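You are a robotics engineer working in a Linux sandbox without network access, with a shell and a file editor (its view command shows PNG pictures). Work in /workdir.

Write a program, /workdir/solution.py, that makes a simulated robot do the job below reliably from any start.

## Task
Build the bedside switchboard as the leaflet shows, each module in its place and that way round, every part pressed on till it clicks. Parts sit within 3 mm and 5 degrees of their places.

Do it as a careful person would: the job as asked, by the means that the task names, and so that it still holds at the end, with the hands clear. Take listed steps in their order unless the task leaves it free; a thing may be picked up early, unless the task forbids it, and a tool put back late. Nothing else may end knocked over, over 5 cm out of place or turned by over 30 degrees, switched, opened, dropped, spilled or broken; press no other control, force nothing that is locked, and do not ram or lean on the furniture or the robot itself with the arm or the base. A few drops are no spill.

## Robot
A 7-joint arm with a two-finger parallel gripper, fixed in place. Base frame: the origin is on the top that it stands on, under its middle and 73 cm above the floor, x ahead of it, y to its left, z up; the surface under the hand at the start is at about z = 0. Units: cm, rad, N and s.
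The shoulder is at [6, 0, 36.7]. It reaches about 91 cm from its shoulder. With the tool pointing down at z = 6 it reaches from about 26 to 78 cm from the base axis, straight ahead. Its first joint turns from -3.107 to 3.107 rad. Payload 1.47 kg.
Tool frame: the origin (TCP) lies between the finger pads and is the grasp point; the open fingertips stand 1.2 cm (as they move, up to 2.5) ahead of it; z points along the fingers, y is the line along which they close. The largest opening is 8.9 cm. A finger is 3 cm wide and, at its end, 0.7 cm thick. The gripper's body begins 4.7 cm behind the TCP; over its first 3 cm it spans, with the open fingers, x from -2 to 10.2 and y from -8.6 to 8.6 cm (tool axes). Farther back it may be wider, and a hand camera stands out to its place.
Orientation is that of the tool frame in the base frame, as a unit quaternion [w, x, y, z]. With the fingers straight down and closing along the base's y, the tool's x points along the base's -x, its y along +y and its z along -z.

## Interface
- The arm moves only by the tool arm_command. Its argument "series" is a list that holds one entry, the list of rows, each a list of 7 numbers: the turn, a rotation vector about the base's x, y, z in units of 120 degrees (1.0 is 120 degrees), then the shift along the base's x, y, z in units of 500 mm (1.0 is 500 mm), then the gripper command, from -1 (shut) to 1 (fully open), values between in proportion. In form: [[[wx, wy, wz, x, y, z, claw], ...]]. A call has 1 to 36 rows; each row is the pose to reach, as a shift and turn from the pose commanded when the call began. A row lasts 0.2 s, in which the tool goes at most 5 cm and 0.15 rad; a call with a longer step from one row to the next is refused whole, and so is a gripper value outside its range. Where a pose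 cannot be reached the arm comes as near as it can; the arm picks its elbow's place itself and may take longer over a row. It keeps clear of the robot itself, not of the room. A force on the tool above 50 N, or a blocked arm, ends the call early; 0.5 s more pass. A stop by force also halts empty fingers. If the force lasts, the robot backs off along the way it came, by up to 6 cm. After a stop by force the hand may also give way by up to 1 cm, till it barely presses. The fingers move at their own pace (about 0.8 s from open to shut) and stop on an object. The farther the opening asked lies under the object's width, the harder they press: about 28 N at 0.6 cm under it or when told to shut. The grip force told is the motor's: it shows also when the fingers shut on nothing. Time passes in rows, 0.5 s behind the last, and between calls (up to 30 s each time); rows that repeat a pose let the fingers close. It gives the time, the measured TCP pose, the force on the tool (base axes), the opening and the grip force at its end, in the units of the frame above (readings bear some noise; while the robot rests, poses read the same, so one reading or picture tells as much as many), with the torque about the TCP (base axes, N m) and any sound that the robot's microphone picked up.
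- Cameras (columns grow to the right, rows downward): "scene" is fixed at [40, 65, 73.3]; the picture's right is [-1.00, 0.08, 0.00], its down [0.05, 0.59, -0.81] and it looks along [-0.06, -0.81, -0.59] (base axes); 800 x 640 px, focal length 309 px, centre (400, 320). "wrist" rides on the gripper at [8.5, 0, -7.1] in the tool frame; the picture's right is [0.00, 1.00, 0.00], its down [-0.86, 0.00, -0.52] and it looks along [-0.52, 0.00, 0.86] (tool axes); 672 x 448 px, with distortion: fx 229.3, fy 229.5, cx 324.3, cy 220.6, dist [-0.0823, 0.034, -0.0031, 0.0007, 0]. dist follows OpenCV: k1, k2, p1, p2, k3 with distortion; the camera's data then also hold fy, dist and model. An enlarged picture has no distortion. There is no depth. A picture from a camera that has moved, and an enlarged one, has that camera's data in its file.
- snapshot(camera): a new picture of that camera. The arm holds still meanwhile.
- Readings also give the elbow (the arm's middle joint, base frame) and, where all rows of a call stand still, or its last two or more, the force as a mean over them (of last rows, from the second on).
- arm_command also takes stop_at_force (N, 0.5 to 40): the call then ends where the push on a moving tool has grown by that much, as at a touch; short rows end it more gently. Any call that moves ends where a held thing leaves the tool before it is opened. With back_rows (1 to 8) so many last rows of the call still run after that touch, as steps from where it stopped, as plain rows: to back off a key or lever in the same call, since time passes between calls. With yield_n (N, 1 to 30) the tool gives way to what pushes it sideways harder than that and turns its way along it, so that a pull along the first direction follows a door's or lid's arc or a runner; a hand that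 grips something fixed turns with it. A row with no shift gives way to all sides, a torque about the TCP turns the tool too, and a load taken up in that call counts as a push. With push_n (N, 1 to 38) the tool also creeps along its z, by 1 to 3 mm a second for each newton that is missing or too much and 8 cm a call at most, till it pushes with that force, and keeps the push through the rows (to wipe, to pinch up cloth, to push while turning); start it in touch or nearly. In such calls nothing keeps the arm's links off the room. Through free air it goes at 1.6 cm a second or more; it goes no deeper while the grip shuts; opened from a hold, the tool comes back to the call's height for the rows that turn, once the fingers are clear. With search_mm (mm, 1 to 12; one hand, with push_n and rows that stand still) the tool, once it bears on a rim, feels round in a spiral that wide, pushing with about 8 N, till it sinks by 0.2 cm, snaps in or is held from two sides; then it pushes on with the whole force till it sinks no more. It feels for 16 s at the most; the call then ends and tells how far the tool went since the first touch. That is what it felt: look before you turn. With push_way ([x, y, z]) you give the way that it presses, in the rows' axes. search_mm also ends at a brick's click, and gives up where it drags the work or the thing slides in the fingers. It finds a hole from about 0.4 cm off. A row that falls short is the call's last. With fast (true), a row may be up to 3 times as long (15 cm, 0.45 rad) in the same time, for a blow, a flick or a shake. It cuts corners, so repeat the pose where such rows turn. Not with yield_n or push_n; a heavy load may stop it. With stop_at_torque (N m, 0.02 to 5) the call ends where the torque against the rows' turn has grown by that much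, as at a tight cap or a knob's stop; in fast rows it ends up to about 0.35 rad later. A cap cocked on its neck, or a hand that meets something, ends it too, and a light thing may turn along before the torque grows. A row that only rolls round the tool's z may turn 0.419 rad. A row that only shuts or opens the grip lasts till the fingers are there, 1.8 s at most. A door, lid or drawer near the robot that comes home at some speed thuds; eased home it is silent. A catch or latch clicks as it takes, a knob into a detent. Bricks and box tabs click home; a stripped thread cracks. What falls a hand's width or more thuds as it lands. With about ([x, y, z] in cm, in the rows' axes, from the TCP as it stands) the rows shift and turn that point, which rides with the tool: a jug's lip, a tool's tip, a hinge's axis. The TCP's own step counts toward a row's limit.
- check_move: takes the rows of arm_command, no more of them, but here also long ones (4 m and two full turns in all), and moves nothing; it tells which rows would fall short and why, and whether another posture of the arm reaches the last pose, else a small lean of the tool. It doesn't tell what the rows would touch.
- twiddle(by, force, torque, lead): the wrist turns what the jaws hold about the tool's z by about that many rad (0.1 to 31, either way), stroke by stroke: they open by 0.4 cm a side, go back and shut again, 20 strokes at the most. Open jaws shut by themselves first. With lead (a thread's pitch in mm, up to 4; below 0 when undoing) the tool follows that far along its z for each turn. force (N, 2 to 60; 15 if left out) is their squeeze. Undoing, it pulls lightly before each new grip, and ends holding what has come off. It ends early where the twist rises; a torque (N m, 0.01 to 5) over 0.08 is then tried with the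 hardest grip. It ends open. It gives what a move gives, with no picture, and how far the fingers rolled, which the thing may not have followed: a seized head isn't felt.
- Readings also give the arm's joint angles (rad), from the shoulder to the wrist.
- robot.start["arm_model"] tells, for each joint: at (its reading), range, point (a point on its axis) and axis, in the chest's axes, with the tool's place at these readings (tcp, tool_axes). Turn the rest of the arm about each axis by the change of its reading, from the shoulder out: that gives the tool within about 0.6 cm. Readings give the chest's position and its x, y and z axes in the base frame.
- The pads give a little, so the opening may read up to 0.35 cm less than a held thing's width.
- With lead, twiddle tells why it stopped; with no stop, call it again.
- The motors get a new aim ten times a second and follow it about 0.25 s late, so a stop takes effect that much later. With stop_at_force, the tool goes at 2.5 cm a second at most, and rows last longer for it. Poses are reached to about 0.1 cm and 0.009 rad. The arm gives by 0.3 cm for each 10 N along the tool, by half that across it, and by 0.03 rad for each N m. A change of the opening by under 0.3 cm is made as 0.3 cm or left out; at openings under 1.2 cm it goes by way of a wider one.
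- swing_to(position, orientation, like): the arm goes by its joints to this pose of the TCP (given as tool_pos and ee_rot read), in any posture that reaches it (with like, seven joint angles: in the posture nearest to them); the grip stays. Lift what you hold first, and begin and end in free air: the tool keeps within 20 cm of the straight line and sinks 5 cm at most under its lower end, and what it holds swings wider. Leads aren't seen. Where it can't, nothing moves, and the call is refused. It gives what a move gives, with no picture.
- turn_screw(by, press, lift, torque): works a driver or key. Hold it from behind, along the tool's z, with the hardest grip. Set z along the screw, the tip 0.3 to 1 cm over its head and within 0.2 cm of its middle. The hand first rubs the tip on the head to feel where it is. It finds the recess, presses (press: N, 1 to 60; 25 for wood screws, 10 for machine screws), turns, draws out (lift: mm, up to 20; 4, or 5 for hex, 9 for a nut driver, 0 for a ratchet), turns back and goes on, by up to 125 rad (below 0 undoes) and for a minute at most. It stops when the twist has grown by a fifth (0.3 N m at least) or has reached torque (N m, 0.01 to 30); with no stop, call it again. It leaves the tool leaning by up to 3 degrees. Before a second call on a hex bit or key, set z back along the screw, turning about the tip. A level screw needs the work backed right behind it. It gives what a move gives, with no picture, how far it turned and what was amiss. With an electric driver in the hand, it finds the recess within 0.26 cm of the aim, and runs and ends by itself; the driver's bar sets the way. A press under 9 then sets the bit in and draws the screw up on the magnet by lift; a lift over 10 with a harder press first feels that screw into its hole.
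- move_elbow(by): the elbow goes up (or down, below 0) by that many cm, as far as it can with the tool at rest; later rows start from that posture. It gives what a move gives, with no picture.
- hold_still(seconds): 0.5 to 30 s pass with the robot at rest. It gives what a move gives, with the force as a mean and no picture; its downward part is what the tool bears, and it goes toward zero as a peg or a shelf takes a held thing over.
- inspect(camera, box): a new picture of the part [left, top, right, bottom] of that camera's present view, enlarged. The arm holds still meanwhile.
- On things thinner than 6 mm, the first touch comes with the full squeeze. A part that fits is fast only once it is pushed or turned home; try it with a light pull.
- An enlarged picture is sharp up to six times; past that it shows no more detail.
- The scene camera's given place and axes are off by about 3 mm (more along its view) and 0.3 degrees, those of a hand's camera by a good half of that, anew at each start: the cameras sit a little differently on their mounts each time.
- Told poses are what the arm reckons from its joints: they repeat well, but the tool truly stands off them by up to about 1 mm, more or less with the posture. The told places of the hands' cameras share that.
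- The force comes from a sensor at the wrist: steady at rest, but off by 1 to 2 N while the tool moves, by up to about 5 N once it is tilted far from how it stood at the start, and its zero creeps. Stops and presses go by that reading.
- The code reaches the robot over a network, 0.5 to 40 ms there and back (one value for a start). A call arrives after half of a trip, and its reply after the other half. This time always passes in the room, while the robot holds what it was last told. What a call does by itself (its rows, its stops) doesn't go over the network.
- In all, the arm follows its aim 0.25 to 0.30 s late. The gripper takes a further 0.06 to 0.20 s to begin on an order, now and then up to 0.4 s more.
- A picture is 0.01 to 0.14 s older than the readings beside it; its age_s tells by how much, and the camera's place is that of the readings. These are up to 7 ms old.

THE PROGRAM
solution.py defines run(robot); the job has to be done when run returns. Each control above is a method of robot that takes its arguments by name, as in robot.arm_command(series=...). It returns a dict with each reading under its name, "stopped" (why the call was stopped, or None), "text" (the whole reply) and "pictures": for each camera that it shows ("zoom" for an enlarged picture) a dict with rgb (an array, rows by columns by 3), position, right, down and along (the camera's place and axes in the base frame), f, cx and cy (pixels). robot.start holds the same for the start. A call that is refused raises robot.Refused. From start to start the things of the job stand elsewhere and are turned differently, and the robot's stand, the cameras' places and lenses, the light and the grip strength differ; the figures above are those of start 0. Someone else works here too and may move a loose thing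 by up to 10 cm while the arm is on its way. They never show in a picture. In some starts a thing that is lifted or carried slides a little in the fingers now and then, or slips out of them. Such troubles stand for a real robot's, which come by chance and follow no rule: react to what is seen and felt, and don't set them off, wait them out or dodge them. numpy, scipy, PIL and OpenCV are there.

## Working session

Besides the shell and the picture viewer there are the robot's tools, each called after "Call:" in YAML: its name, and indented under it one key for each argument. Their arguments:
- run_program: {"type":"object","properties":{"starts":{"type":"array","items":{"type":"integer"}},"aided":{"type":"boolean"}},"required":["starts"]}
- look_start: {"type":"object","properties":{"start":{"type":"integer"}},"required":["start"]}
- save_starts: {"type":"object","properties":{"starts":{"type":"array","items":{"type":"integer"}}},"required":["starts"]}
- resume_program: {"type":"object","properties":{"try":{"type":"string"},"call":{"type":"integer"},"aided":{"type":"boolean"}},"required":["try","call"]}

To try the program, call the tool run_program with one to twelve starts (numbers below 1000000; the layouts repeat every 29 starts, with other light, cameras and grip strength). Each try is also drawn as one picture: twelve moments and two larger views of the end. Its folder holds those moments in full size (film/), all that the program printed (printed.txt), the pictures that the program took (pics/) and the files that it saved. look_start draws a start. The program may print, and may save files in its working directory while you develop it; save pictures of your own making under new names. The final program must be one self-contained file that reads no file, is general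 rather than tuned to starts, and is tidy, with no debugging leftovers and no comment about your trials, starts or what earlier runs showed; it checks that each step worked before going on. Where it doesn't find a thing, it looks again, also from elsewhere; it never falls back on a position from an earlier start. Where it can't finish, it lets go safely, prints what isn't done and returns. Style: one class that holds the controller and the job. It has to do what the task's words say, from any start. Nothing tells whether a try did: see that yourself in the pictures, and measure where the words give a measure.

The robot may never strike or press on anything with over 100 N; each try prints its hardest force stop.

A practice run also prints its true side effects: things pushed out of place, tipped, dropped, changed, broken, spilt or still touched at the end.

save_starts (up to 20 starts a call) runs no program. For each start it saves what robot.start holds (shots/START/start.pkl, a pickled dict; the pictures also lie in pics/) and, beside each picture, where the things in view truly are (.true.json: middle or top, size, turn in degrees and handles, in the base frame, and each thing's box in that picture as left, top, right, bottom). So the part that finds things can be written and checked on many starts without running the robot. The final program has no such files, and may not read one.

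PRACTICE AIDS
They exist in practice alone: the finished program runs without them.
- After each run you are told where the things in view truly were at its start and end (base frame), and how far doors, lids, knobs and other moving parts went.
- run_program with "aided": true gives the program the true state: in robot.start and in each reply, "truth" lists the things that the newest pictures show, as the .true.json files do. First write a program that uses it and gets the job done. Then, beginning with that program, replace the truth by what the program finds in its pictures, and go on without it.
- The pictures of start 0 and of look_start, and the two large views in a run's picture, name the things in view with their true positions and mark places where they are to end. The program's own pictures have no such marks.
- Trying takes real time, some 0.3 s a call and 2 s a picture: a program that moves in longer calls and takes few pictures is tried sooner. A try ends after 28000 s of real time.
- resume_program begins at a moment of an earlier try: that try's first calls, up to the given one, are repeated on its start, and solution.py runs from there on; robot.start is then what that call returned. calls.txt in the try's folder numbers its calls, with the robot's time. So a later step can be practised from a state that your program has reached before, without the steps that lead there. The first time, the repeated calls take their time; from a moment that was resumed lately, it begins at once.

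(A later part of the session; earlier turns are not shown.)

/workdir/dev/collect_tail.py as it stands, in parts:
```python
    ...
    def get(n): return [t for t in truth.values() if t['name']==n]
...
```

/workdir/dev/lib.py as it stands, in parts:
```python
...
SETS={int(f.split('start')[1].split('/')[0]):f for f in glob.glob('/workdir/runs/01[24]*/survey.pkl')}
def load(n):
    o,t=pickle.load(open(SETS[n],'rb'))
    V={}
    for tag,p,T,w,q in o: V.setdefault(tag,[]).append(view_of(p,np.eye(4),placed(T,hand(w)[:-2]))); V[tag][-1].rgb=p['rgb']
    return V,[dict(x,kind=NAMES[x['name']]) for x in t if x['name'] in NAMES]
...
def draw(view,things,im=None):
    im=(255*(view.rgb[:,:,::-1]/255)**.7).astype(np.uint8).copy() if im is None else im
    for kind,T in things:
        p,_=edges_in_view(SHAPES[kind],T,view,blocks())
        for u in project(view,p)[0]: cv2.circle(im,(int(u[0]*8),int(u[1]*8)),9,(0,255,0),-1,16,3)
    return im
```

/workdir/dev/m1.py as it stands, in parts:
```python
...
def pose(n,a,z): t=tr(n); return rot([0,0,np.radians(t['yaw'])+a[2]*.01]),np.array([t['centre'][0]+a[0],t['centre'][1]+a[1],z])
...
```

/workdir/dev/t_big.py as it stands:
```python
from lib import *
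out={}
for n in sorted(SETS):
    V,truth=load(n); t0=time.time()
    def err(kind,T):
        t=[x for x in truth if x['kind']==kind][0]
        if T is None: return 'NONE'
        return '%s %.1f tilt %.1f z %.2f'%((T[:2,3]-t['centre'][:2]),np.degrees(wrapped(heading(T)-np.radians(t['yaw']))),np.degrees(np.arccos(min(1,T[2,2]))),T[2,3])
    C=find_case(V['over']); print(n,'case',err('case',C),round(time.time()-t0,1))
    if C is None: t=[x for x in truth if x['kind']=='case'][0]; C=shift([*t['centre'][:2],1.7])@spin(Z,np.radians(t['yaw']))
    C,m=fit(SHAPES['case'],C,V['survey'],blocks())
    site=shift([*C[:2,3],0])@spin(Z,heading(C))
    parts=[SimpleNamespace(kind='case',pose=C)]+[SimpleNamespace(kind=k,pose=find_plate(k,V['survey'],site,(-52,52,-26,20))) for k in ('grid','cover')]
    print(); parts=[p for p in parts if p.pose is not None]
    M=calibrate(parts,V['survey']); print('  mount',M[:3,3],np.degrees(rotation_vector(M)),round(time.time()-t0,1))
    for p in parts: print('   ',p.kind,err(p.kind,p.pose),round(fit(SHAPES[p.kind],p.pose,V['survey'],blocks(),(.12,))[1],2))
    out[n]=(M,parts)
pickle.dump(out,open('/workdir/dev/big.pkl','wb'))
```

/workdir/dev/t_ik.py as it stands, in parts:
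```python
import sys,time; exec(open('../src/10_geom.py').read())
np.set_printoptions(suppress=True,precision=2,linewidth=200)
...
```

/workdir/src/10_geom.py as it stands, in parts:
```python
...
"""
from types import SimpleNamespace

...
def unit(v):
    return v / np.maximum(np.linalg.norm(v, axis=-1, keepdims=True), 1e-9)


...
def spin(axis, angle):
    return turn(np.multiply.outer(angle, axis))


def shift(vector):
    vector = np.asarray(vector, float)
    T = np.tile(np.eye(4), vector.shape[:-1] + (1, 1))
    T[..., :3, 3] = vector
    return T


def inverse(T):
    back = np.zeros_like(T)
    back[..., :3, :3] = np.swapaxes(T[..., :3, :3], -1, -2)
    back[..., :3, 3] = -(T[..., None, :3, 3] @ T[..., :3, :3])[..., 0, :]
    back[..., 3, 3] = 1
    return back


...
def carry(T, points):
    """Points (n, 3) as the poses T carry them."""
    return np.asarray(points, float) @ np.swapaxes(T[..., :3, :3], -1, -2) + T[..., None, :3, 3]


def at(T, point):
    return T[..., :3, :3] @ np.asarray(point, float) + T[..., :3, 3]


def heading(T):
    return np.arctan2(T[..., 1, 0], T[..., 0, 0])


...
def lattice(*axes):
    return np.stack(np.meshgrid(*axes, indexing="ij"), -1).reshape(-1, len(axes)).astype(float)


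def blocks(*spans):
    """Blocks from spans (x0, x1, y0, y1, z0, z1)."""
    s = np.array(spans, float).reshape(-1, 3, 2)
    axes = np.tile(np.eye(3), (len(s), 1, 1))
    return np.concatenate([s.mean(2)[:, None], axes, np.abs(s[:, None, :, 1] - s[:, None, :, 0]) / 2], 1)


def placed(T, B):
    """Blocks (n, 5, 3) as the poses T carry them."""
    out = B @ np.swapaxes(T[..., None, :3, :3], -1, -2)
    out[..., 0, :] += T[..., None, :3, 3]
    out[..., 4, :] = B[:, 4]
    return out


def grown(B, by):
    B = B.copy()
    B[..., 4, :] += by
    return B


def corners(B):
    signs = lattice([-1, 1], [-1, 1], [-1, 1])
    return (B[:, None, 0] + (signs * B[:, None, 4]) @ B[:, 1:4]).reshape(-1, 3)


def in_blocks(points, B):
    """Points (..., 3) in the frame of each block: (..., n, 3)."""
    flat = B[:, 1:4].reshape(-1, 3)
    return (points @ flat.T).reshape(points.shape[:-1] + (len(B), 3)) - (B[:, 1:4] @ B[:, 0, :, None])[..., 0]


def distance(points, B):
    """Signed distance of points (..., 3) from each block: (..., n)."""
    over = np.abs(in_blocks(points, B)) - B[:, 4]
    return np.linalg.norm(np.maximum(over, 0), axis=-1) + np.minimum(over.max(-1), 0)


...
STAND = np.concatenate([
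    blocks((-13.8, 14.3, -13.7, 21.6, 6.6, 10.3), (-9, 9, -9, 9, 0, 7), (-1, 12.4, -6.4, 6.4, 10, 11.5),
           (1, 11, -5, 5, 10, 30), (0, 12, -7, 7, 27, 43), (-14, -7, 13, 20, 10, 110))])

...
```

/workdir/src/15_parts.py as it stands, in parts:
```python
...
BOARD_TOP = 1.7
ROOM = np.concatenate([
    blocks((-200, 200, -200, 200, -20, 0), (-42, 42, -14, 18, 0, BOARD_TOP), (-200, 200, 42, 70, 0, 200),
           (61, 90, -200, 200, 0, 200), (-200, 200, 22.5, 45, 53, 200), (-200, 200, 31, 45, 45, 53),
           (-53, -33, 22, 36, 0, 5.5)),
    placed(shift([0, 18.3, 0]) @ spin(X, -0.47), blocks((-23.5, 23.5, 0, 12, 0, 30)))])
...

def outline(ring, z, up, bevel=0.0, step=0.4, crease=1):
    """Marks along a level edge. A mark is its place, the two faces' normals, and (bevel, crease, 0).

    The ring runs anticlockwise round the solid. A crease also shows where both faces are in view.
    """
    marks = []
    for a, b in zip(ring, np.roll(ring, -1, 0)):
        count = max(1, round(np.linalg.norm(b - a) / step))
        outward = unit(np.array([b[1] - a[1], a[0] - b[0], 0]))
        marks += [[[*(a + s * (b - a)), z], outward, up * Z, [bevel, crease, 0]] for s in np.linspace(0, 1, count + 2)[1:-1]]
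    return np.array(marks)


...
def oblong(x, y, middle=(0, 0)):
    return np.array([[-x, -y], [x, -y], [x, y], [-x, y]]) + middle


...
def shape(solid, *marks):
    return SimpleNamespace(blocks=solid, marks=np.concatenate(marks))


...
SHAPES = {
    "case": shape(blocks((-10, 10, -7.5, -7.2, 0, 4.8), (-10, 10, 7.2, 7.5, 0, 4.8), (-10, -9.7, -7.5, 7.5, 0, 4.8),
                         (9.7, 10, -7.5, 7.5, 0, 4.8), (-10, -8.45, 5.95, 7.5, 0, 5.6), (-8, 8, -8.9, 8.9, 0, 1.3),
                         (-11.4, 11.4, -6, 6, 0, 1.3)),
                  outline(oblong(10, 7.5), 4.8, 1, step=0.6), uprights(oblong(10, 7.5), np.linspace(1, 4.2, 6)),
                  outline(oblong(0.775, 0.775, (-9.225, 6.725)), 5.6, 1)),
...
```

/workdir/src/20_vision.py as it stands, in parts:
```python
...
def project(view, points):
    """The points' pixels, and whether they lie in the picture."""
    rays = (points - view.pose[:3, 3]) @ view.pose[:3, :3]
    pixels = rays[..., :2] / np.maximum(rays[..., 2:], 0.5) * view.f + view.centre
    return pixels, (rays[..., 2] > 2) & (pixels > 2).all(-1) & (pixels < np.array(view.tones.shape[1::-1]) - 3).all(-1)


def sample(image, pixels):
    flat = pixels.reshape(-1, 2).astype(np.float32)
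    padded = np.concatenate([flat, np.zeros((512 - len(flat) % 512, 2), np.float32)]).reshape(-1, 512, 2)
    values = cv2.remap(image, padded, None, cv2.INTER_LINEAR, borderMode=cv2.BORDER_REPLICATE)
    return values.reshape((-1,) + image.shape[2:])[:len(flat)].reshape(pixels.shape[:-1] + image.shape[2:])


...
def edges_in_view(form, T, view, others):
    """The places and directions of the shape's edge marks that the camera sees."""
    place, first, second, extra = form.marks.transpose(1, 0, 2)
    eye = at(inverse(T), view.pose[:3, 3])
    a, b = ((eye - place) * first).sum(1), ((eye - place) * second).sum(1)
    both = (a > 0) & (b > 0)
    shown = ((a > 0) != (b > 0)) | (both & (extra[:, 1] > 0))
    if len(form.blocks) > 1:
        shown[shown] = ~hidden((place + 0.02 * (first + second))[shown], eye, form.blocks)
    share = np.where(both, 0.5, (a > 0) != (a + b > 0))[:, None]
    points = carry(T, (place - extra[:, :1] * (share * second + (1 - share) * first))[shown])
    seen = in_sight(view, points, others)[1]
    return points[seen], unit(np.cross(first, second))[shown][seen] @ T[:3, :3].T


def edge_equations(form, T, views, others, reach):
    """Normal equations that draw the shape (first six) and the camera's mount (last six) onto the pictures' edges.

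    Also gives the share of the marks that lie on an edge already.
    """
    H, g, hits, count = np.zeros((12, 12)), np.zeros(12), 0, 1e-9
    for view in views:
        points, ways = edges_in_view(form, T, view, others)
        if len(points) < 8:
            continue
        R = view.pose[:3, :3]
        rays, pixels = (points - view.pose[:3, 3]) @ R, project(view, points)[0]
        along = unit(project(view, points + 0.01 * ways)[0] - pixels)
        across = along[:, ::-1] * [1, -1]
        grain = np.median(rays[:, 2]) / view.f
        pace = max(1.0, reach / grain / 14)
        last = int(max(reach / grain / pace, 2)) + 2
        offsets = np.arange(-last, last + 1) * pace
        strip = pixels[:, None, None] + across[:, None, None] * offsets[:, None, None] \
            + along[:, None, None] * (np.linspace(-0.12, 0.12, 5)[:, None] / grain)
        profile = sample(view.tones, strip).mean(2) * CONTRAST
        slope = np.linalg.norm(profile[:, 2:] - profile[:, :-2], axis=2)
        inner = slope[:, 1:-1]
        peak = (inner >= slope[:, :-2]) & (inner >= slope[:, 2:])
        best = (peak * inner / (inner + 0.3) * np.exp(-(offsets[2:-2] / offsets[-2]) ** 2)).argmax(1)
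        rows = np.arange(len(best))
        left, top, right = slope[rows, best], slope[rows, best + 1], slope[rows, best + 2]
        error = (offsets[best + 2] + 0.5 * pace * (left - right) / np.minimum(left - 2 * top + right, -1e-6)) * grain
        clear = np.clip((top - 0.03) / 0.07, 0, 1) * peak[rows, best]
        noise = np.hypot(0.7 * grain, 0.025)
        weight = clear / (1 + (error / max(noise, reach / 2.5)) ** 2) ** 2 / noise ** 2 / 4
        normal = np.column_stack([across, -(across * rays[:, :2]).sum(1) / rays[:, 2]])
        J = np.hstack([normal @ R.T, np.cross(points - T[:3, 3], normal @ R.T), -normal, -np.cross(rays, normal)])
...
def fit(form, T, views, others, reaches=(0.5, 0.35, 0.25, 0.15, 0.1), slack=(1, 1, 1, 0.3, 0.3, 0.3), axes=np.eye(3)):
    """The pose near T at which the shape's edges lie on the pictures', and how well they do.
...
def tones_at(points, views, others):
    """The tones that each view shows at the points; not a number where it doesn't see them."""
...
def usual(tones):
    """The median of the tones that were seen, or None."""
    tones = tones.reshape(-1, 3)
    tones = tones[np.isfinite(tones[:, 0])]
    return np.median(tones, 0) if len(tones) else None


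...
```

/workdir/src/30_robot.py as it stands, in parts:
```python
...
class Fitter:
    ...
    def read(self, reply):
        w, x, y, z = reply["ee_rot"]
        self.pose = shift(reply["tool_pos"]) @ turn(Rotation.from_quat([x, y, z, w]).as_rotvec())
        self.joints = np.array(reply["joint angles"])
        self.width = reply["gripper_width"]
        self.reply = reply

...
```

View /tmp/a.jpg

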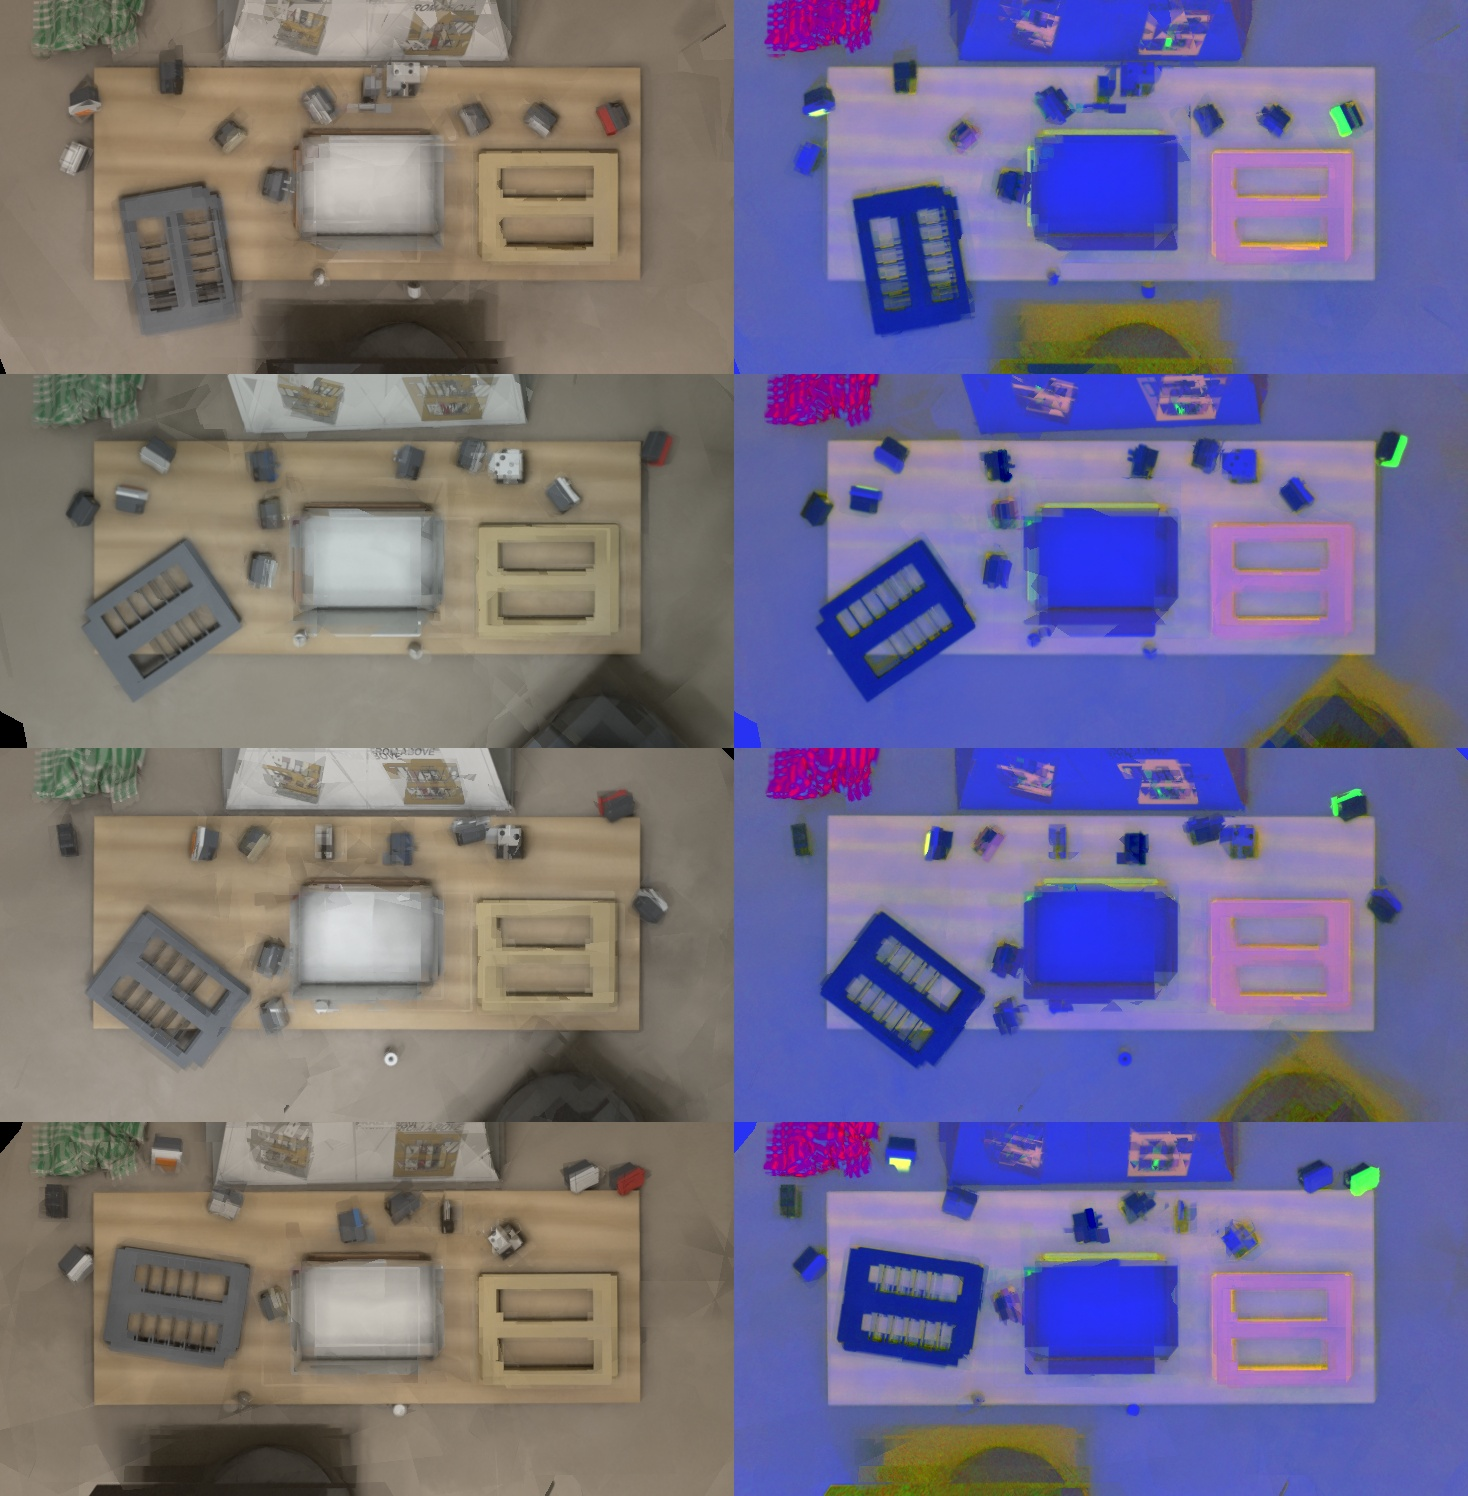

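```bash
cd /workdir; python3 - <<'E'
p='src/10_geom.py'; s=open(p).read()
s=s.replace("""    blocks((-13.8, 14.3, -13.7, 21.6, 6.6, 10.3), (-9, 9, -9, 9, 0, 7), (-1, 12.4, -6.4, 6.4, 10, 11.5),
           (1, 11, -5, 5, 10, 30), (0, 12, -7, 7, 27, 43), (-14, -7, 13, 20, 10, 110))])""","""    blocks((-13.8, 14.3, -13.7, 21.6, 6.6, 10.3), (-1, 12.4, -6.4, 6.4, 10, 11.5), (1, 11, -5, 5, 10, 30),
           (0, 12, -7, 7, 27, 43), (-14, -7, 13, 20, 10, 110)),
    placed(spin(Z, np.arange(4) * np.pi / 4), blocks((-12.6, 12.6, -5.2, 5.2, 0, 7)))[:, 0]])""")
open(p,'w').write(s)
p='src/15_parts.py'; s=open(p).read()
s=s.replace("(-42, 42, -14, 18, 0, BOARD_TOP)","(-41, 41, -14, 18, 0, BOARD_TOP)").replace("(-53, -33, 22, 36, 0, 5.5)","(-52, -34, 22.5, 36, 0, 5.5)")
s=s.replace('''def outline(ring, z, up, bevel=0.0, step=0.4, crease=1):
    """Marks along a level edge. A mark is its place, the two faces' normals, and (bevel, crease, 0).

    The ring runs anticlockwise round the solid. A crease also shows where both faces are in view.
    """''','''def outline(ring, z, up, bevel=0.0, step=0.4, bright=0):
    """Marks along a level edge, whose ring runs anticlockwise round the solid.

    A mark is its place, the two faces' normals, and three numbers: its bevel, whether it also shows
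    where both faces are in view, and whether the level face is the brighter side.
    """''').replace("[bevel, crease, 0]] for s in","[bevel, 1, bright]] for s in")
s=s.replace("outline(oblong(10, 7.5), 4.8, 1, step=0.6), uprights","outline(oblong(10, 7.5), 4.8, 1, step=0.6, bright=1), uprights")
open(p,'w').write(s)
p='src/20_vision.py'; s=open(p).read()
s=s.replace('''"""The places and directions of the shape's edge marks that the camera sees."""''','''"""The places and directions of the shape's edge marks that the camera sees, and which have a bright side."""''')
s=s.replace("@ T[:3, :3].T\n\n\ndef edge_eq","@ T[:3, :3].T, extra[shown][seen, 2:] > 0\n\n\ndef edge_eq")
s=s.replace("points, ways = edges_in_view","points, ways, bright = edges_in_view")
s=s.replace("""        peak = (inner >= slope[:, :-2]) & (inner >= slope[:, 2:])
""","""        peak = (inner >= slope[:, :-2]) & (inner >= slope[:, 2:]) & ~(bright & (profile[:, 3:-1, 0] > profile[:, 1:-3, 0]))
""")
s+='''

def ramp(values, low, high):
    return np.clip((values - low) / (high - low), 0, 1)


def standing_out(view, white):
    """For each pixel: how unlike the brown board and table it is, and how dark."""
    light, red, yellow = np.moveaxis(view.tones - white.astype(np.float32), 2, 0)
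    brown = light[::4, ::4][(red + yellow)[::4, ::4] > 0.18]
    light = light - (np.percentile(brown, 60) if brown.size else -0.7)
    unlike = np.maximum.reduce([ramp(red + yellow, 0.19, 0.11), ramp(light, -0.65, -0.95), ramp(red, 0.35, 0.45)])
    return np.dstack([unlike, ramp(light, -0.25, -0.6) * ramp(red, 0.4, 0.3)]).astype(np.float32)


CELL, KERNEL, STRAY = 0.4, 8, 3


def carve(views, white, site, span, known):
    """Cells of the span: their places, how surely something fills them, and how dark that is."""
    axes = [np.arange(low, high, CELL) for low, high in np.reshape(span, (3, 2))]
    points = carry(site, lattice(*axes)).astype(np.float32)
    least, sums, count = np.ones(len(points)), np.zeros((len(points), 2)), np.zeros(len(points))
    for view in views:
        pixels, inside = project(view, points)
        values = sample(standing_out(view, white), pixels[inside])
        least[inside] = np.minimum(least[inside], values[:, 0])
        sums[inside] += values
        count[inside] += 1
    mean = sums / np.maximum(count, 1)[:, None]
    filled = (0.55 * least + 0.45 * mean[:, 0]) * (count >= 2)
    for block in known:
        some = np.flatnonzero(filled > 0.05)
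        filled[some[(np.abs(in_blocks(points[some], block[None])[:, 0]) < block[4]).all(1)]] = 0
    size = [len(axis) for axis in axes]
    return points.reshape(size + [3]), filled.reshape(size), (filled * mean[:, 1]).reshape(size)


@cache
def templates(kind):
    """A small part's turns about its middle, and for each the weights of the filled and the dark cells round it."""
    if kind == "knob":
        angles = np.concatenate([[[0, 0, 0]], lattice(np.arange(8) * np.pi / 8, [0], [np.pi / 2])])
    else:
        angles = np.concatenate([lattice(np.arange(12) * np.pi / 12, [0, -0.3, 0.3, -0.65, 0.65], np.arange(16) * np.pi / 8),
                                 lattice(np.arange(24) * np.pi / 12, [np.pi / 2], [0])])
    turns = spin(Z, angles[:, 0]) @ spin(X, angles[:, 1]) @ spin(Y, angles[:, 2]) @ shift(-middle_of(kind))
    cells, solid = lattice(*[np.arange(-KERNEL, KERNEL + 1) * CELL] * 3), SHAPES[kind].blocks[:2]
    weights = np.zeros((len(turns), 2, len(cells)), np.float32)
    for weight, T in zip(weights, turns):
        depth = distance(carry(inverse(T), cells), solid)
        inside = ramp(depth, 0.2, -0.2)
        weight[0] = inside.max(1) - 0.6 * ramp(depth.min(1), 0, 0.4) * ramp(depth.min(1), 1.1, 0.7)
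        weight[1] = inside @ ([-1] if kind == "knob" else [0.25, -0.4])
        weight /= inside.max(1).sum()
    return turns, weights.reshape(len(turns), -1), 0.05 * np.abs(np.sin(2 * angles[:, 1])) + 0.02 * np.abs(np.sin(2 * angles[:, 2]))


def small_guesses(kind, filled, dark, index, count):
    """Poses in cell lengths' frame round the cell at index that suit the carved cells best, with their scores."""
    turns, weights, unlikely = templates(kind)
    reach, side = KERNEL + STRAY, 2 * KERNEL + 1
    box = tuple(slice(i, i + 2 * reach + 1) for i in index)
    patch = np.stack([np.pad(cells, reach)[box] for cells in (filled, dark)]).astype(np.float32)
    windows = np.lib.stride_tricks.sliding_window_view(patch, (2, side, side, side)).reshape(-1, weights.shape[1])
    scores = weights @ windows.T - unlikely[:, None]
    poses = shift(lattice(*[np.arange(-STRAY, STRAY + 1) * CELL] * 3)[scores.argmax(1)]) @ turns
    scores, guesses = scores.max(1), []
    for _ in range(count):
        best = scores.argmax()
        guesses.append((scores[best], poses[best]))
        alike = np.abs(poses[:, :3, 1] @ poses[best, :3, 1]) > 0.9
        scores[alike & (poses[:, :3, 2] @ poses[best, :3, 2] > 0.85)] = -np.inf
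    return guesses


def face_tones(T, points, normal, views, others):
    """For each view that faces them, the mean tones at points of one face of a part; else not a number."""
    points, normal = carry(T, points), T[:3, :3] @ normal
    tones = tones_at(points, views, others).mean(1)
    tones[[unit(view.pose[:3, 3] - points[0]) @ normal < 0.25 for view in views]] = np.nan
    return tones


def traits(T, half, views, others, white):
    """What shows of a module at pose T: the tones of body and cap, and how far its special signs show."""
    def face(xs, ys, zs, normal):
        return face_tones(T, lattice(xs, ys, zs), normal, views, others) - white

    along = [-1.4, -0.5, 0.5, 1.4]
    body = np.array([face([s * (half - 0.1)], along, [0.6, 1.4], s * X) for s in (-1, 1)]
                    + [face([-0.65, 0.65], [s * 2], [0.6, 1.4], s * Y) for s in (-1, 1)])
    cap = np.array([face([s * half], along, [2.75], s * X) for s in (-1, 1)]
                   + [face([-0.6, 0.6], [s * 2.25], [2.75], s * Y) for s in (-1, 1)])
    dots = np.array([face([0], [s * 2], [1.0], s * Y) for s in (-1, 1)])
    top = face([-0.3, 0.3], [-1.1, 1.1], [3.4], Z)
    return SimpleNamespace(body=usual(body), cap=usual(cap), step=usual(cap - body), dot=usual(dots - body[2:]), top=usual(top))


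def find_small(views, white, site, span, known, wanted):
    """The modules and knobs in a span of the site, as parts. Modules of the narrow kinds are all called blank."""
    points, filled, dark = carve(views, white, site, span, grown(known, 0.15))
    promise = ndimage.uniform_filter(filled, 4) + 0.3 * ndimage.uniform_filter(filled, 8)
    found = []
    for _ in range(3 * len(wanted) + 6):
        index = np.unravel_index(promise.argmax(), promise.shape)
        if promise[index] < 0.45 or len(found) == len(wanted):
            break
        near = [view for view in views if project(view, points[index])[1]]
        others = np.concatenate([known] + [solid_of(part) for part in found])
        best = None
        for kind, count in (("blank", 5), ("socket", 2), ("knob", 2)):
            for score, guess in small_guesses(kind, filled, dark, index, count):
                if score > 0.25 and sum(part.kind == kind for part in found) < wanted.count(kind):
                    T, match = fit(SHAPES[kind], shift(points[index] - site[:3, 3]) @ site @ guess, near, grown(others, -0.15))
                    if DEBUG: print('     ',kind,round(score,2),round(match,2),at(inverse(site)@T,middle_of(kind)),T[2,:3])
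                    if best is None or match > best.match:
                        best = SimpleNamespace(kind=kind, pose=T, match=match, views=near, score=score)
        close = tuple(slice(max(i - 12, 0), i + 13) for i in index)
        if best and best.match > 0.5:
            found.append(best)
            gap = distance(points[close], solid_of(best)).min(-1)
            filled[close] *= gap > 0.3
            dark[close] *= gap > 0.3
            promise[close] *= gap > 1.0
        promise[close] *= np.linalg.norm(points[close] - points[index], axis=-1) > 1.8
        if DEBUG: print('  seed',at(inverse(site),points[index]),best and (best.kind,round(best.match,2)))
    return found
DEBUG=0
'''
open(p,'w').write(s)
p='src/15_parts.py'; s=open(p).read()
s+='''

def middle_of(kind):
    solid = corners(SHAPES[kind].blocks[:2])
    return (solid.min(0) + solid.max(0)) / 2


def solid_of(part):
    return placed(part.pose, SHAPES[part.kind].blocks)
'''
open(p,'w').write(s)
p='src/10_geom.py'; s=open(p).read()
s=s.replace("from types import","from functools import cache\nfrom types import")
open(p,'w').write(s)
p='dev/lib.py'; s=open(p).read()
s=s.replace("p,_=edges_in_view(SHAPES[kind],T,view,blocks())","p=edges_in_view(SHAPES[kind],T,view,blocks())[0]")
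s+='''
def setup(n):
    V,truth=load(n); M,parts=pickle.load(open('/workdir/dev/big.pkl','rb'))[n]; C=parts[0].pose; site=shift([*C[:2,3],0])@spin(Z,heading(C))
    for vs in V.values():
        for v in vs: v.pose=v.told@M
    white=usual(tones_at(carry(site,lattice([-6,-3,0,3,6],[-3,0,3],[2])),V['survey'],blocks()))
    known=np.concatenate([STAND,placed(site,ROOM)]+[solid_of(p) for p in parts])
    return V,truth,site,white,known
'''
open(p,'w').write(s)
E
cd dev; cat > t_small.py <<'E'
from lib import *
import lib
lib.DEBUG=len(sys.argv)==2
res={}
for n in [int(a) for a in sys.argv[1:]] or sorted(SETS):
    V,truth,site,white,known=setup(n); t0=time.time()
    F=find_small(V['survey'],white,site,(-54,54,-27,29,.2,6),known,['blank']*10+['socket','knob','knob'])
    print(n,len(F),round(time.time()-t0,1)); T=[t for t in truth if t['kind'] not in('case','grid','cover')]; o=[]
    for f in F:
        c=at(f.pose,middle_of(f.kind)); d=[np.linalg.norm(c-t['centre']) for t in T]; t=T[np.argmin(d)]; tilt=np.degrees(np.arccos(np.clip(f.pose[2,2],-1,1))); f.truth=t if min(d)<1 else None; t['got']=t.get('got') or min(d)<1
        bad=min(d)>.65 or (abs(tilt-t['tilt'])>5 and f.kind!='knob') or (f.kind!='blank')!=(t['kind'] in('knob','socket'))
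        o.append('%s%s %.2f'%('!!' if bad else '',t['kind'][:3],f.match)+(' %s d%.1f t%.0f/%d %s'%(f.kind,min(d),tilt,t['tilt'],at(inverse(site),c)) if bad else ''))
        f.views=None
    print('   ',' | '.join(o)); m=[(t['kind'],at(inverse(site),t['centre']),t['tilt']) for t in T if not t.get('got')]
    if m: print('    MISSED',m)
    res[n]=F
if len(sys.argv)==1: pickle.dump(res,open('small.pkl','wb'))
E
python3 t_big.py | grep -v "^$" | paste - - - - - | sed 's/tilt/t/g; s/  */ /g' | cut -d$'\t' -f2-; timeout 500 python3 t_small.py
```

```text
 mount [ 0.12 0.22 -0.13] [-0.05 0.07 0.07] 3.1	 case [-0.01 0.04] 0.1 t 0.1 z 1.69 0.87	 grid [-0.06 0.08] -0.1 t 0.1 z 1.62 0.93	 cover [ 0.03 -0.01] 0.1 t 0.4 z 1.70 0.89
 mount [-0.04 0.15 -0.17] [-0.07 0.01 -0.13] 3.1	 case [0.05 0.04] 0.0 t 0.1 z 1.69 0.87	 grid [0.14 0.07] -0.2 t 0.4 z 1.64 0.75	 cover [0.06 0.02] 0.0 t 0.1 z 1.63 0.95
 mount [-0.02 0.08 0.05] [-0.14 -0. -0.07] 3.0	 case [0.05 0.05] -0.1 t 0.2 z 1.75 0.77	 grid [0.03 0.1 ] -0.3 t 0.2 z 1.62 0.8	 cover [-0. 0.03] -0.1 t 0.3 z 1.59 0.84
 mount [-0.07 -0.06 0.06] [-0.07 -0.01 0.02] 3.1	 case [0.08 0.1 ] 0.1 t 0.4 z 1.71 0.78	 grid [0.12 0.18] 0.1 t 0.1 z 1.56 0.8	 cover [0.09 0.03] 0.1 t 0.2 z 1.60 0.86
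 mount [ 0.12 0. -0.02] [-0.08 -0.02 -0.12] 3.0	 case [-0.03 -0.01] 0.1 t 0.1 z 1.74 0.86	 grid [-0.03 -0.08] 0.4 t 0.1 z 1.65 0.88	 cover [ 0.01 -0.03] 0.1 t 0.0 z 1.66 0.93
 mount [-0.07 -0.11 0.11] [ 0.07 0.06 -0.11] 3.1	 case [0.07 0. ] 0.0 t 0.1 z 1.69 0.83	 grid [0.09 0.01] 0.1 t 0.1 z 1.61 0.89	 cover [ 0.1 -0.07] 0.0 t 0.1 z 1.61 0.94
 mount [-0.04 -0.02 -0.15] [0.05 0.03 0.02] 3.6	 case [-0.09 -0.05] -0.0 t 0.6 z 1.62 0.8	 grid [ 0.08 -0.02] -0.3 t 0.1 z 1.58 0.83	 cover [-0.03 -0.12] 0.0 t 0.2 z 1.55 0.91
 mount [-0.03 -0.06 0.27] [ 0.04 -0.05 -0.05] 3.3	 case [ 0.09 -0. ] 0.0 t 0.5 z 1.73 0.75	 grid [ 0.05 -0.01] -0.4 t 0.2 z 1.57 0.82	 cover [0. 0.04] -0.0 t 0.2 z 1.60 0.87
 mount [0.06 0.14 0.31] [-0.03 0.12 -0.13] 3.2	 case [-0.08 0.06] -0.1 t 0.2 z 1.69 0.85	 grid [-0.02 -0.01] -0.4 t 0.2 z 1.61 0.9	 cover [-0.05 0.07] -0.1 t 0.2 z 1.67 0.94
 mount [ 0.02 -0.04 -0.07] [ 0.25 -0.04 0.13] 3.3	 case [-0.05 -0. ] -0.0 t 0.1 z 1.70 0.84	 grid [-0.01 0.04] 0.1 t 0.3 z 1.67 0.84	 cover [-0.05 0.02] -0.0 t 0.2 z 1.68 0.9
 mount [-0.04 0.02 -0.1 ] [-0.04 -0.07 0.13] 3.5	 case [-0. -0.06] 0.0 t 0.0 z 1.69 0.83	 grid [ 0.03 -0.05] 0.5 t 0.1 z 1.52 0.85	 cover [-0.01 -0.06] 0.0 t 0.0 z 1.60 0.91
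 mount [-0.18 -0.02 -0.1 ] [ 0.01 -0.13 0.01] 3.6	 case [-0.03 -0.03] -0.1 t 0.1 z 1.69 0.79	 grid [-0.05 -0.06] -0.5 t 0.1 z 1.62 0.88	 cover [-0.03 -0.07] -0.1 t 0.1 z 1.60 0.93
0 1 18.2
    !!dim 0.64 blank d24.0 t93/87 [-31.16 -15.86   0.4 ]
    MISSED [('indicator', array([-29.53,   8.13,   2.8 ]), 87), ('switch', array([-43.17,  14.01,   1.9 ]), 92), ('switch', array([ 5.9 , 13.96,  2.8 ]), 87), ('switch', array([38.99,  9.83,  2.8 ]), 87), ('switch', array([-2.52, 12.06,  2.8 ]), 87), ('dimmer', array([-15.47,   2.1 ,   2.8 ]), 87), ('fan', array([-16.8 ,  10.94,   2.8 ]), 87), ('socket', array([13.32, 11.48,  3.4 ]), 0), ('red', array([34.97, 19.66,  2.1 ]), 102), ('charger', array([-23.24,   8.61,   2.8 ]), 87), ('blank', array([-11.99,  13.48,   3.4 ]), 0), ('knob', array([ -0.49, -10.78,   2.5 ]), 0), ('knob', array([  8.28, -12.63,   2.5 ]), 0)]
3 1 9.4
    !!kno 0.52 socket d12.5 t6/0 [ -8.19 -25.52   4.09]
    MISSED [('indicator', array([-42.25,  12.68,   2.1 ]), 83), ('switch', array([-43.65,   4.28,   1.8 ]), 0), ('switch', array([16.05,  9.94,  2.8 ]), 87), ('switch', array([26.15,  9.84,  2.8 ]), 87), ('switch', array([-7.25, 12.16,  2.8 ]), 87), ('dimmer', array([ 0.05, 13.45,  3.9 ]), 0), ('fan', array([-13.36,   0.26,   2.8 ]), 87), ('socket', array([ 5.05, 15.35,  3.4 ]), 0), ('red', array([36.75, 10.13,  2.8 ]), 87), ('charger', array([-29.55,  15.97,   2.8 ]), 87), ('blank', array([-20.55,   7.56,   2.8 ]), 87), ('knob', array([  7.23, -15.95,   0.9 ]), 90), ('knob', array([ -7.16, -13.14,   2.5 ]), 0)]
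4 0 13.8
    
    MISSED [('indicator', array([-43.  ,   6.66,   1.9 ]), 88), ('switch', array([-30.84,  11.2 ,   2.8 ]), 87), ('switch', array([14.13, 12.96,  2.8 ]), 87), ('switch', array([44.06,  1.33,  1.8 ]), 180), ('switch', array([-5.95, 13.5 ,  3.5 ]), 0), ('dimmer', array([ 7.06, 12.53,  2.8 ]), 87), ('fan', array([-20.02,  12.42,   2.8 ]), 87), ('socket', array([21.48, 13.54,  3.4 ]), 0), ('red', array([35.13,  9.67,  2.8 ]), 87), ('charger', array([-26.39,  16.37,   2.8 ]), 87), ('blank', array([-13.36,   3.23,   2.8 ]), 87), ('knob', array([-14.19, -12.32,   2.5 ]), 0), ('knob', array([ -0.19, -12.59,   2.5 ]), 0)]
5 1 13.3
    swi 0.63
    MISSED [('indicator', array([-24.2 ,  16.64,   2.8 ]), 87), ('switch', array([-39.61,   7.86,   2.8 ]), 87), ('switch', array([12.1 , 13.58,  3.5 ]), 0), ('switch', array([16.19, 10.78,  2.8 ]), 87), ('dimmer', array([-16.13,  -3.57,   2.8 ]), 87), ('fan', array([-17.71,   8.43,   2.8 ]), 87), ('socket', array([21.6 , 13.57,  3.4 ]), 0), ('red', array([29.6 , 14.06,  2.8 ]), 87), ('charger', array([-12.84, -11.28,   2.8 ]), 87), ('blank', array([ 1.8, 13.6,  2.8]), 87), ('knob', array([  2.75, -20.5 ,   0.9 ]), 87), ('knob', array([ 1.87, -9.8 ,  2.5 ]), 0)]
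7 0 8.3
    
    MISSED [('indicator', array([-32.6 ,  10.26,   2.8 ]), 87), ('switch', array([-43.19,  16.87,   2.  ]), 98), ('switch', array([14.71, 13.62,  2.8 ]), 87), ('switch', array([42.6 ,  5.99,  2.1 ]), 102), ('switch', array([-21.19,  15.55,   2.8 ]), 87), ('dimmer', array([ 6.  , 12.52,  2.8 ]), 87), ('fan', array([-16.  ,   8.55,   2.8 ]), 87), ('socket', array([21.51, 13.51,  3.4 ]), 0), ('red', array([47.11, 15.98,  1.1 ]), 87), ('charger', array([-18.62, -15.95,   2.  ]), 97), ('blank', array([-4.3 , 12.74,  2.8 ]), 87), ('knob', array([ -8.12, -11.56,   2.5 ]), 0), ('knob', array([  9.38, -13.08,   2.5 ]), 0)]
8 1 6.4
    !!kno 0.58 socket d24.0 t2/0 [-33.42 -21.16   4.42]
    MISSED [('indicator', array([-38.72,  13.32,   2.8 ]), 87), ('switch', array([-38.58,  19.12,   1.9 ]), 136), ('switch', array([11.9 , 13.45,  3.5 ]), 0), ('switch', array([43.37, 12.81,  1.1 ]), 87), ('switch', array([-6.76, 12.47,  2.8 ]), 87), ('dimmer', array([-18.57,  13.53,   2.8 ]), 87), ('fan', array([ 5.33, 12.11,  2.8 ]), 87), ('socket', array([20.6 , 10.27,  3.4 ]), 0), ('red', array([34.46,  9.98,  2.8 ]), 87), ('charger', array([-24.09,  13.39,   3.4 ]), 0), ('blank', array([-12.07,  13.39,   3.4 ]), 0), ('knob', array([-12.  , -10.44,   2.5 ]), 0), ('knob', array([  2.14, -12.57,   2.5 ]), 0)]
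9 1 6.8
    !!kno 0.83 socket d16.4 t2/87 [-33.85 -21.58   4.42]
    MISSED [('indicator', array([-42.05,  10.88,   2.3 ]), 107), ('switch', array([-36.76,  16.75,   2.8 ]), 87), ('switch', array([ 5.04, 15.3 ,  2.8 ]), 87), ('switch', array([42.59, 12.57,  2.1 ]), 73), ('switch', array([-5.99, 13.6 ,  3.5 ]), 0), ('dimmer', array([-13.77,   6.94,   2.8 ]), 87), ('fan', array([-18.01,  13.59,   3.9 ]), 0), ('socket', array([20.6 ,  9.94,  3.4 ]), 0), ('red', array([33.03, 20.84,  1.8 ]), 180), ('charger', array([-24.02,  13.51,   3.4 ]), 0), ('blank', array([-12.  ,  13.52,   3.4 ]), 0), ('knob', array([-19.05, -15.33,   0.9 ]), 87), ('knob', array([  3.22, -13.27,   2.5 ]), 0)]
10 0 14.3
    
    MISSED [('indicator', array([-35.15,   9.  ,   2.8 ]), 87), ('switch', array([-31.25,  15.43,   2.8 ]), 87), ('switch', array([15.63, 15.63,  2.8 ]), 87), ('switch', array([29.48,  9.54,  2.8 ]), 87), ('switch', array([-15.78,  -1.05,   2.8 ]), 87), ('dimmer', array([ 6.01, 14.5 ,  2.8 ]), 87), ('fan', array([-15.06,  13.94,   2.8 ]), 87), ('socket', array([21.57, 13.5 ,  3.4 ]), 0), ('red', array([43.42, 16.82,  1.7 ]), 124), ('charger', array([-42.29,   7.66,   2.2 ]), 109), ('blank', array([-14.43,   6.8 ,   2.8 ]), 87), ('knob', array([ -9.63, -11.16,   2.5 ]), 0), ('knob', array([  7.2 , -13.01,   2.5 ]), 0)]
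12 1 15.1
    !!swi 0.56 blank d11.9 t78/87 [-24.71 -16.14   1.54]
    MISSED [('indicator', array([-24.72,  13.41,   2.8 ]), 87), ('switch', array([-13.78, -11.6 ,   2.8 ]), 87), ('switch', array([15.16, 15.76,  2.8 ]), 87), ('switch', array([42.26,  4.86,  2.2 ]), 104), ('switch', array([-6.05, 13.59,  3.5 ]), 0), ('dimmer', array([-13.94,  -3.26,   2.8 ]), 87), ('fan', array([ 5.47, 12.98,  2.8 ]), 87), ('socket', array([21.45, 13.58,  3.4 ]), 0), ('red', array([37.35, 19.62,  2.1 ]), 113), ('charger', array([-44.87,  14.  ,   1.7 ]), 0), ('blank', array([-17.08,  13.71,   2.8 ]), 87), ('knob', array([  3.7 , -18.42,   0.8 ]), 180), ('knob', array([ -6.57, -10.03,   2.5 ]), 0)]
13 0 11.4
    
    MISSED [('indicator', array([-29.91,  24.35,   1.1 ]), 87), ('switch', array([-43.7 ,   7.35,   1.1 ]), 87), ('switch', array([12.  , 13.55,  3.5 ]), 0), ('switch', array([32.3 , 20.06,  2.  ]), 69), ('switch', array([-21.3 ,  15.85,   2.8 ]), 87), ('dimmer', array([ 5.4 , 15.05,  2.8 ]), 87), ('fan', array([-1.8 , 12.55,  2.8 ]), 87), ('socket', array([21.  , 10.25,  3.4 ]), 0), ('red', array([39.1 , 19.66,  2.1 ]), 68), ('charger', array([-46.4 ,  16.44,   1.7 ]), 0), ('blank', array([-14.  ,   1.05,   2.8 ]), 87), ('knob', array([-18.6 , -12.85,   2.5 ]), 0), ('knob', array([  4.8 , -14.95,   0.8 ]), 0)]
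16 1 12.8
    !!kno 0.61 blank d37.2 t91/87 [ 44.   -24.93   5.01]
    MISSED [('indicator', array([-30.79,   8.06,   2.8 ]), 87), ('switch', array([-24.59,  12.76,   2.8 ]), 87), ('switch', array([12.01, 13.43,  3.5 ]), 0), ('switch', array([25.11, 19.42,  2.1 ]), 103), ('switch', array([ 6.81, 14.73,  2.8 ]), 87), ('dimmer', array([-3.99, 14.04,  2.8 ]), 87), ('fan', array([-17.49,   9.25,   2.8 ]), 87), ('socket', array([18.81, 12.92,  3.4 ]), 0), ('red', array([31.01, 11.71,  2.8 ]), 87), ('charger', array([-43.2 ,   5.67,   2.  ]), 83), ('blank', array([-11.99,  13.45,   3.4 ]), 0), ('knob', array([  7.89, -17.17,   0.9 ]), 87), ('knob', array([ -9.41, -18.36,   0.8 ]), 180)]
19 0 12.0
    
    MISSED [('indicator', array([-34.06,  16.08,   2.8 ]), 87), ('switch', array([-29.55,   9.89,   2.8 ]), 87), ('switch', array([11.95, 13.55,  3.5 ]), 0), ('switch', array([43.85,  8.89,  1.1 ]), 87), ('switch', array([-5.85, 11.52,  2.8 ]), 87), ('dimmer', array([ 2.04, 15.73,  2.8 ]), 87), ('fan', array([-13.85,  14.71,   2.8 ]), 87), ('socket', array([20.15, 12.96,  3.4 ]), 0), ('red', array([39.84, 19.59,  1.9 ]), 133), ('charger', array([-42.55,  10.97,   2.1 ]), 92), ('blank', array([-18.14,   6.41,   2.8 ]), 87), ('knob', array([ -7.32, -13.18,   2.5 ]), 0), ('knob', array([  7.58, -11.86,   2.5 ]), 0)]
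```

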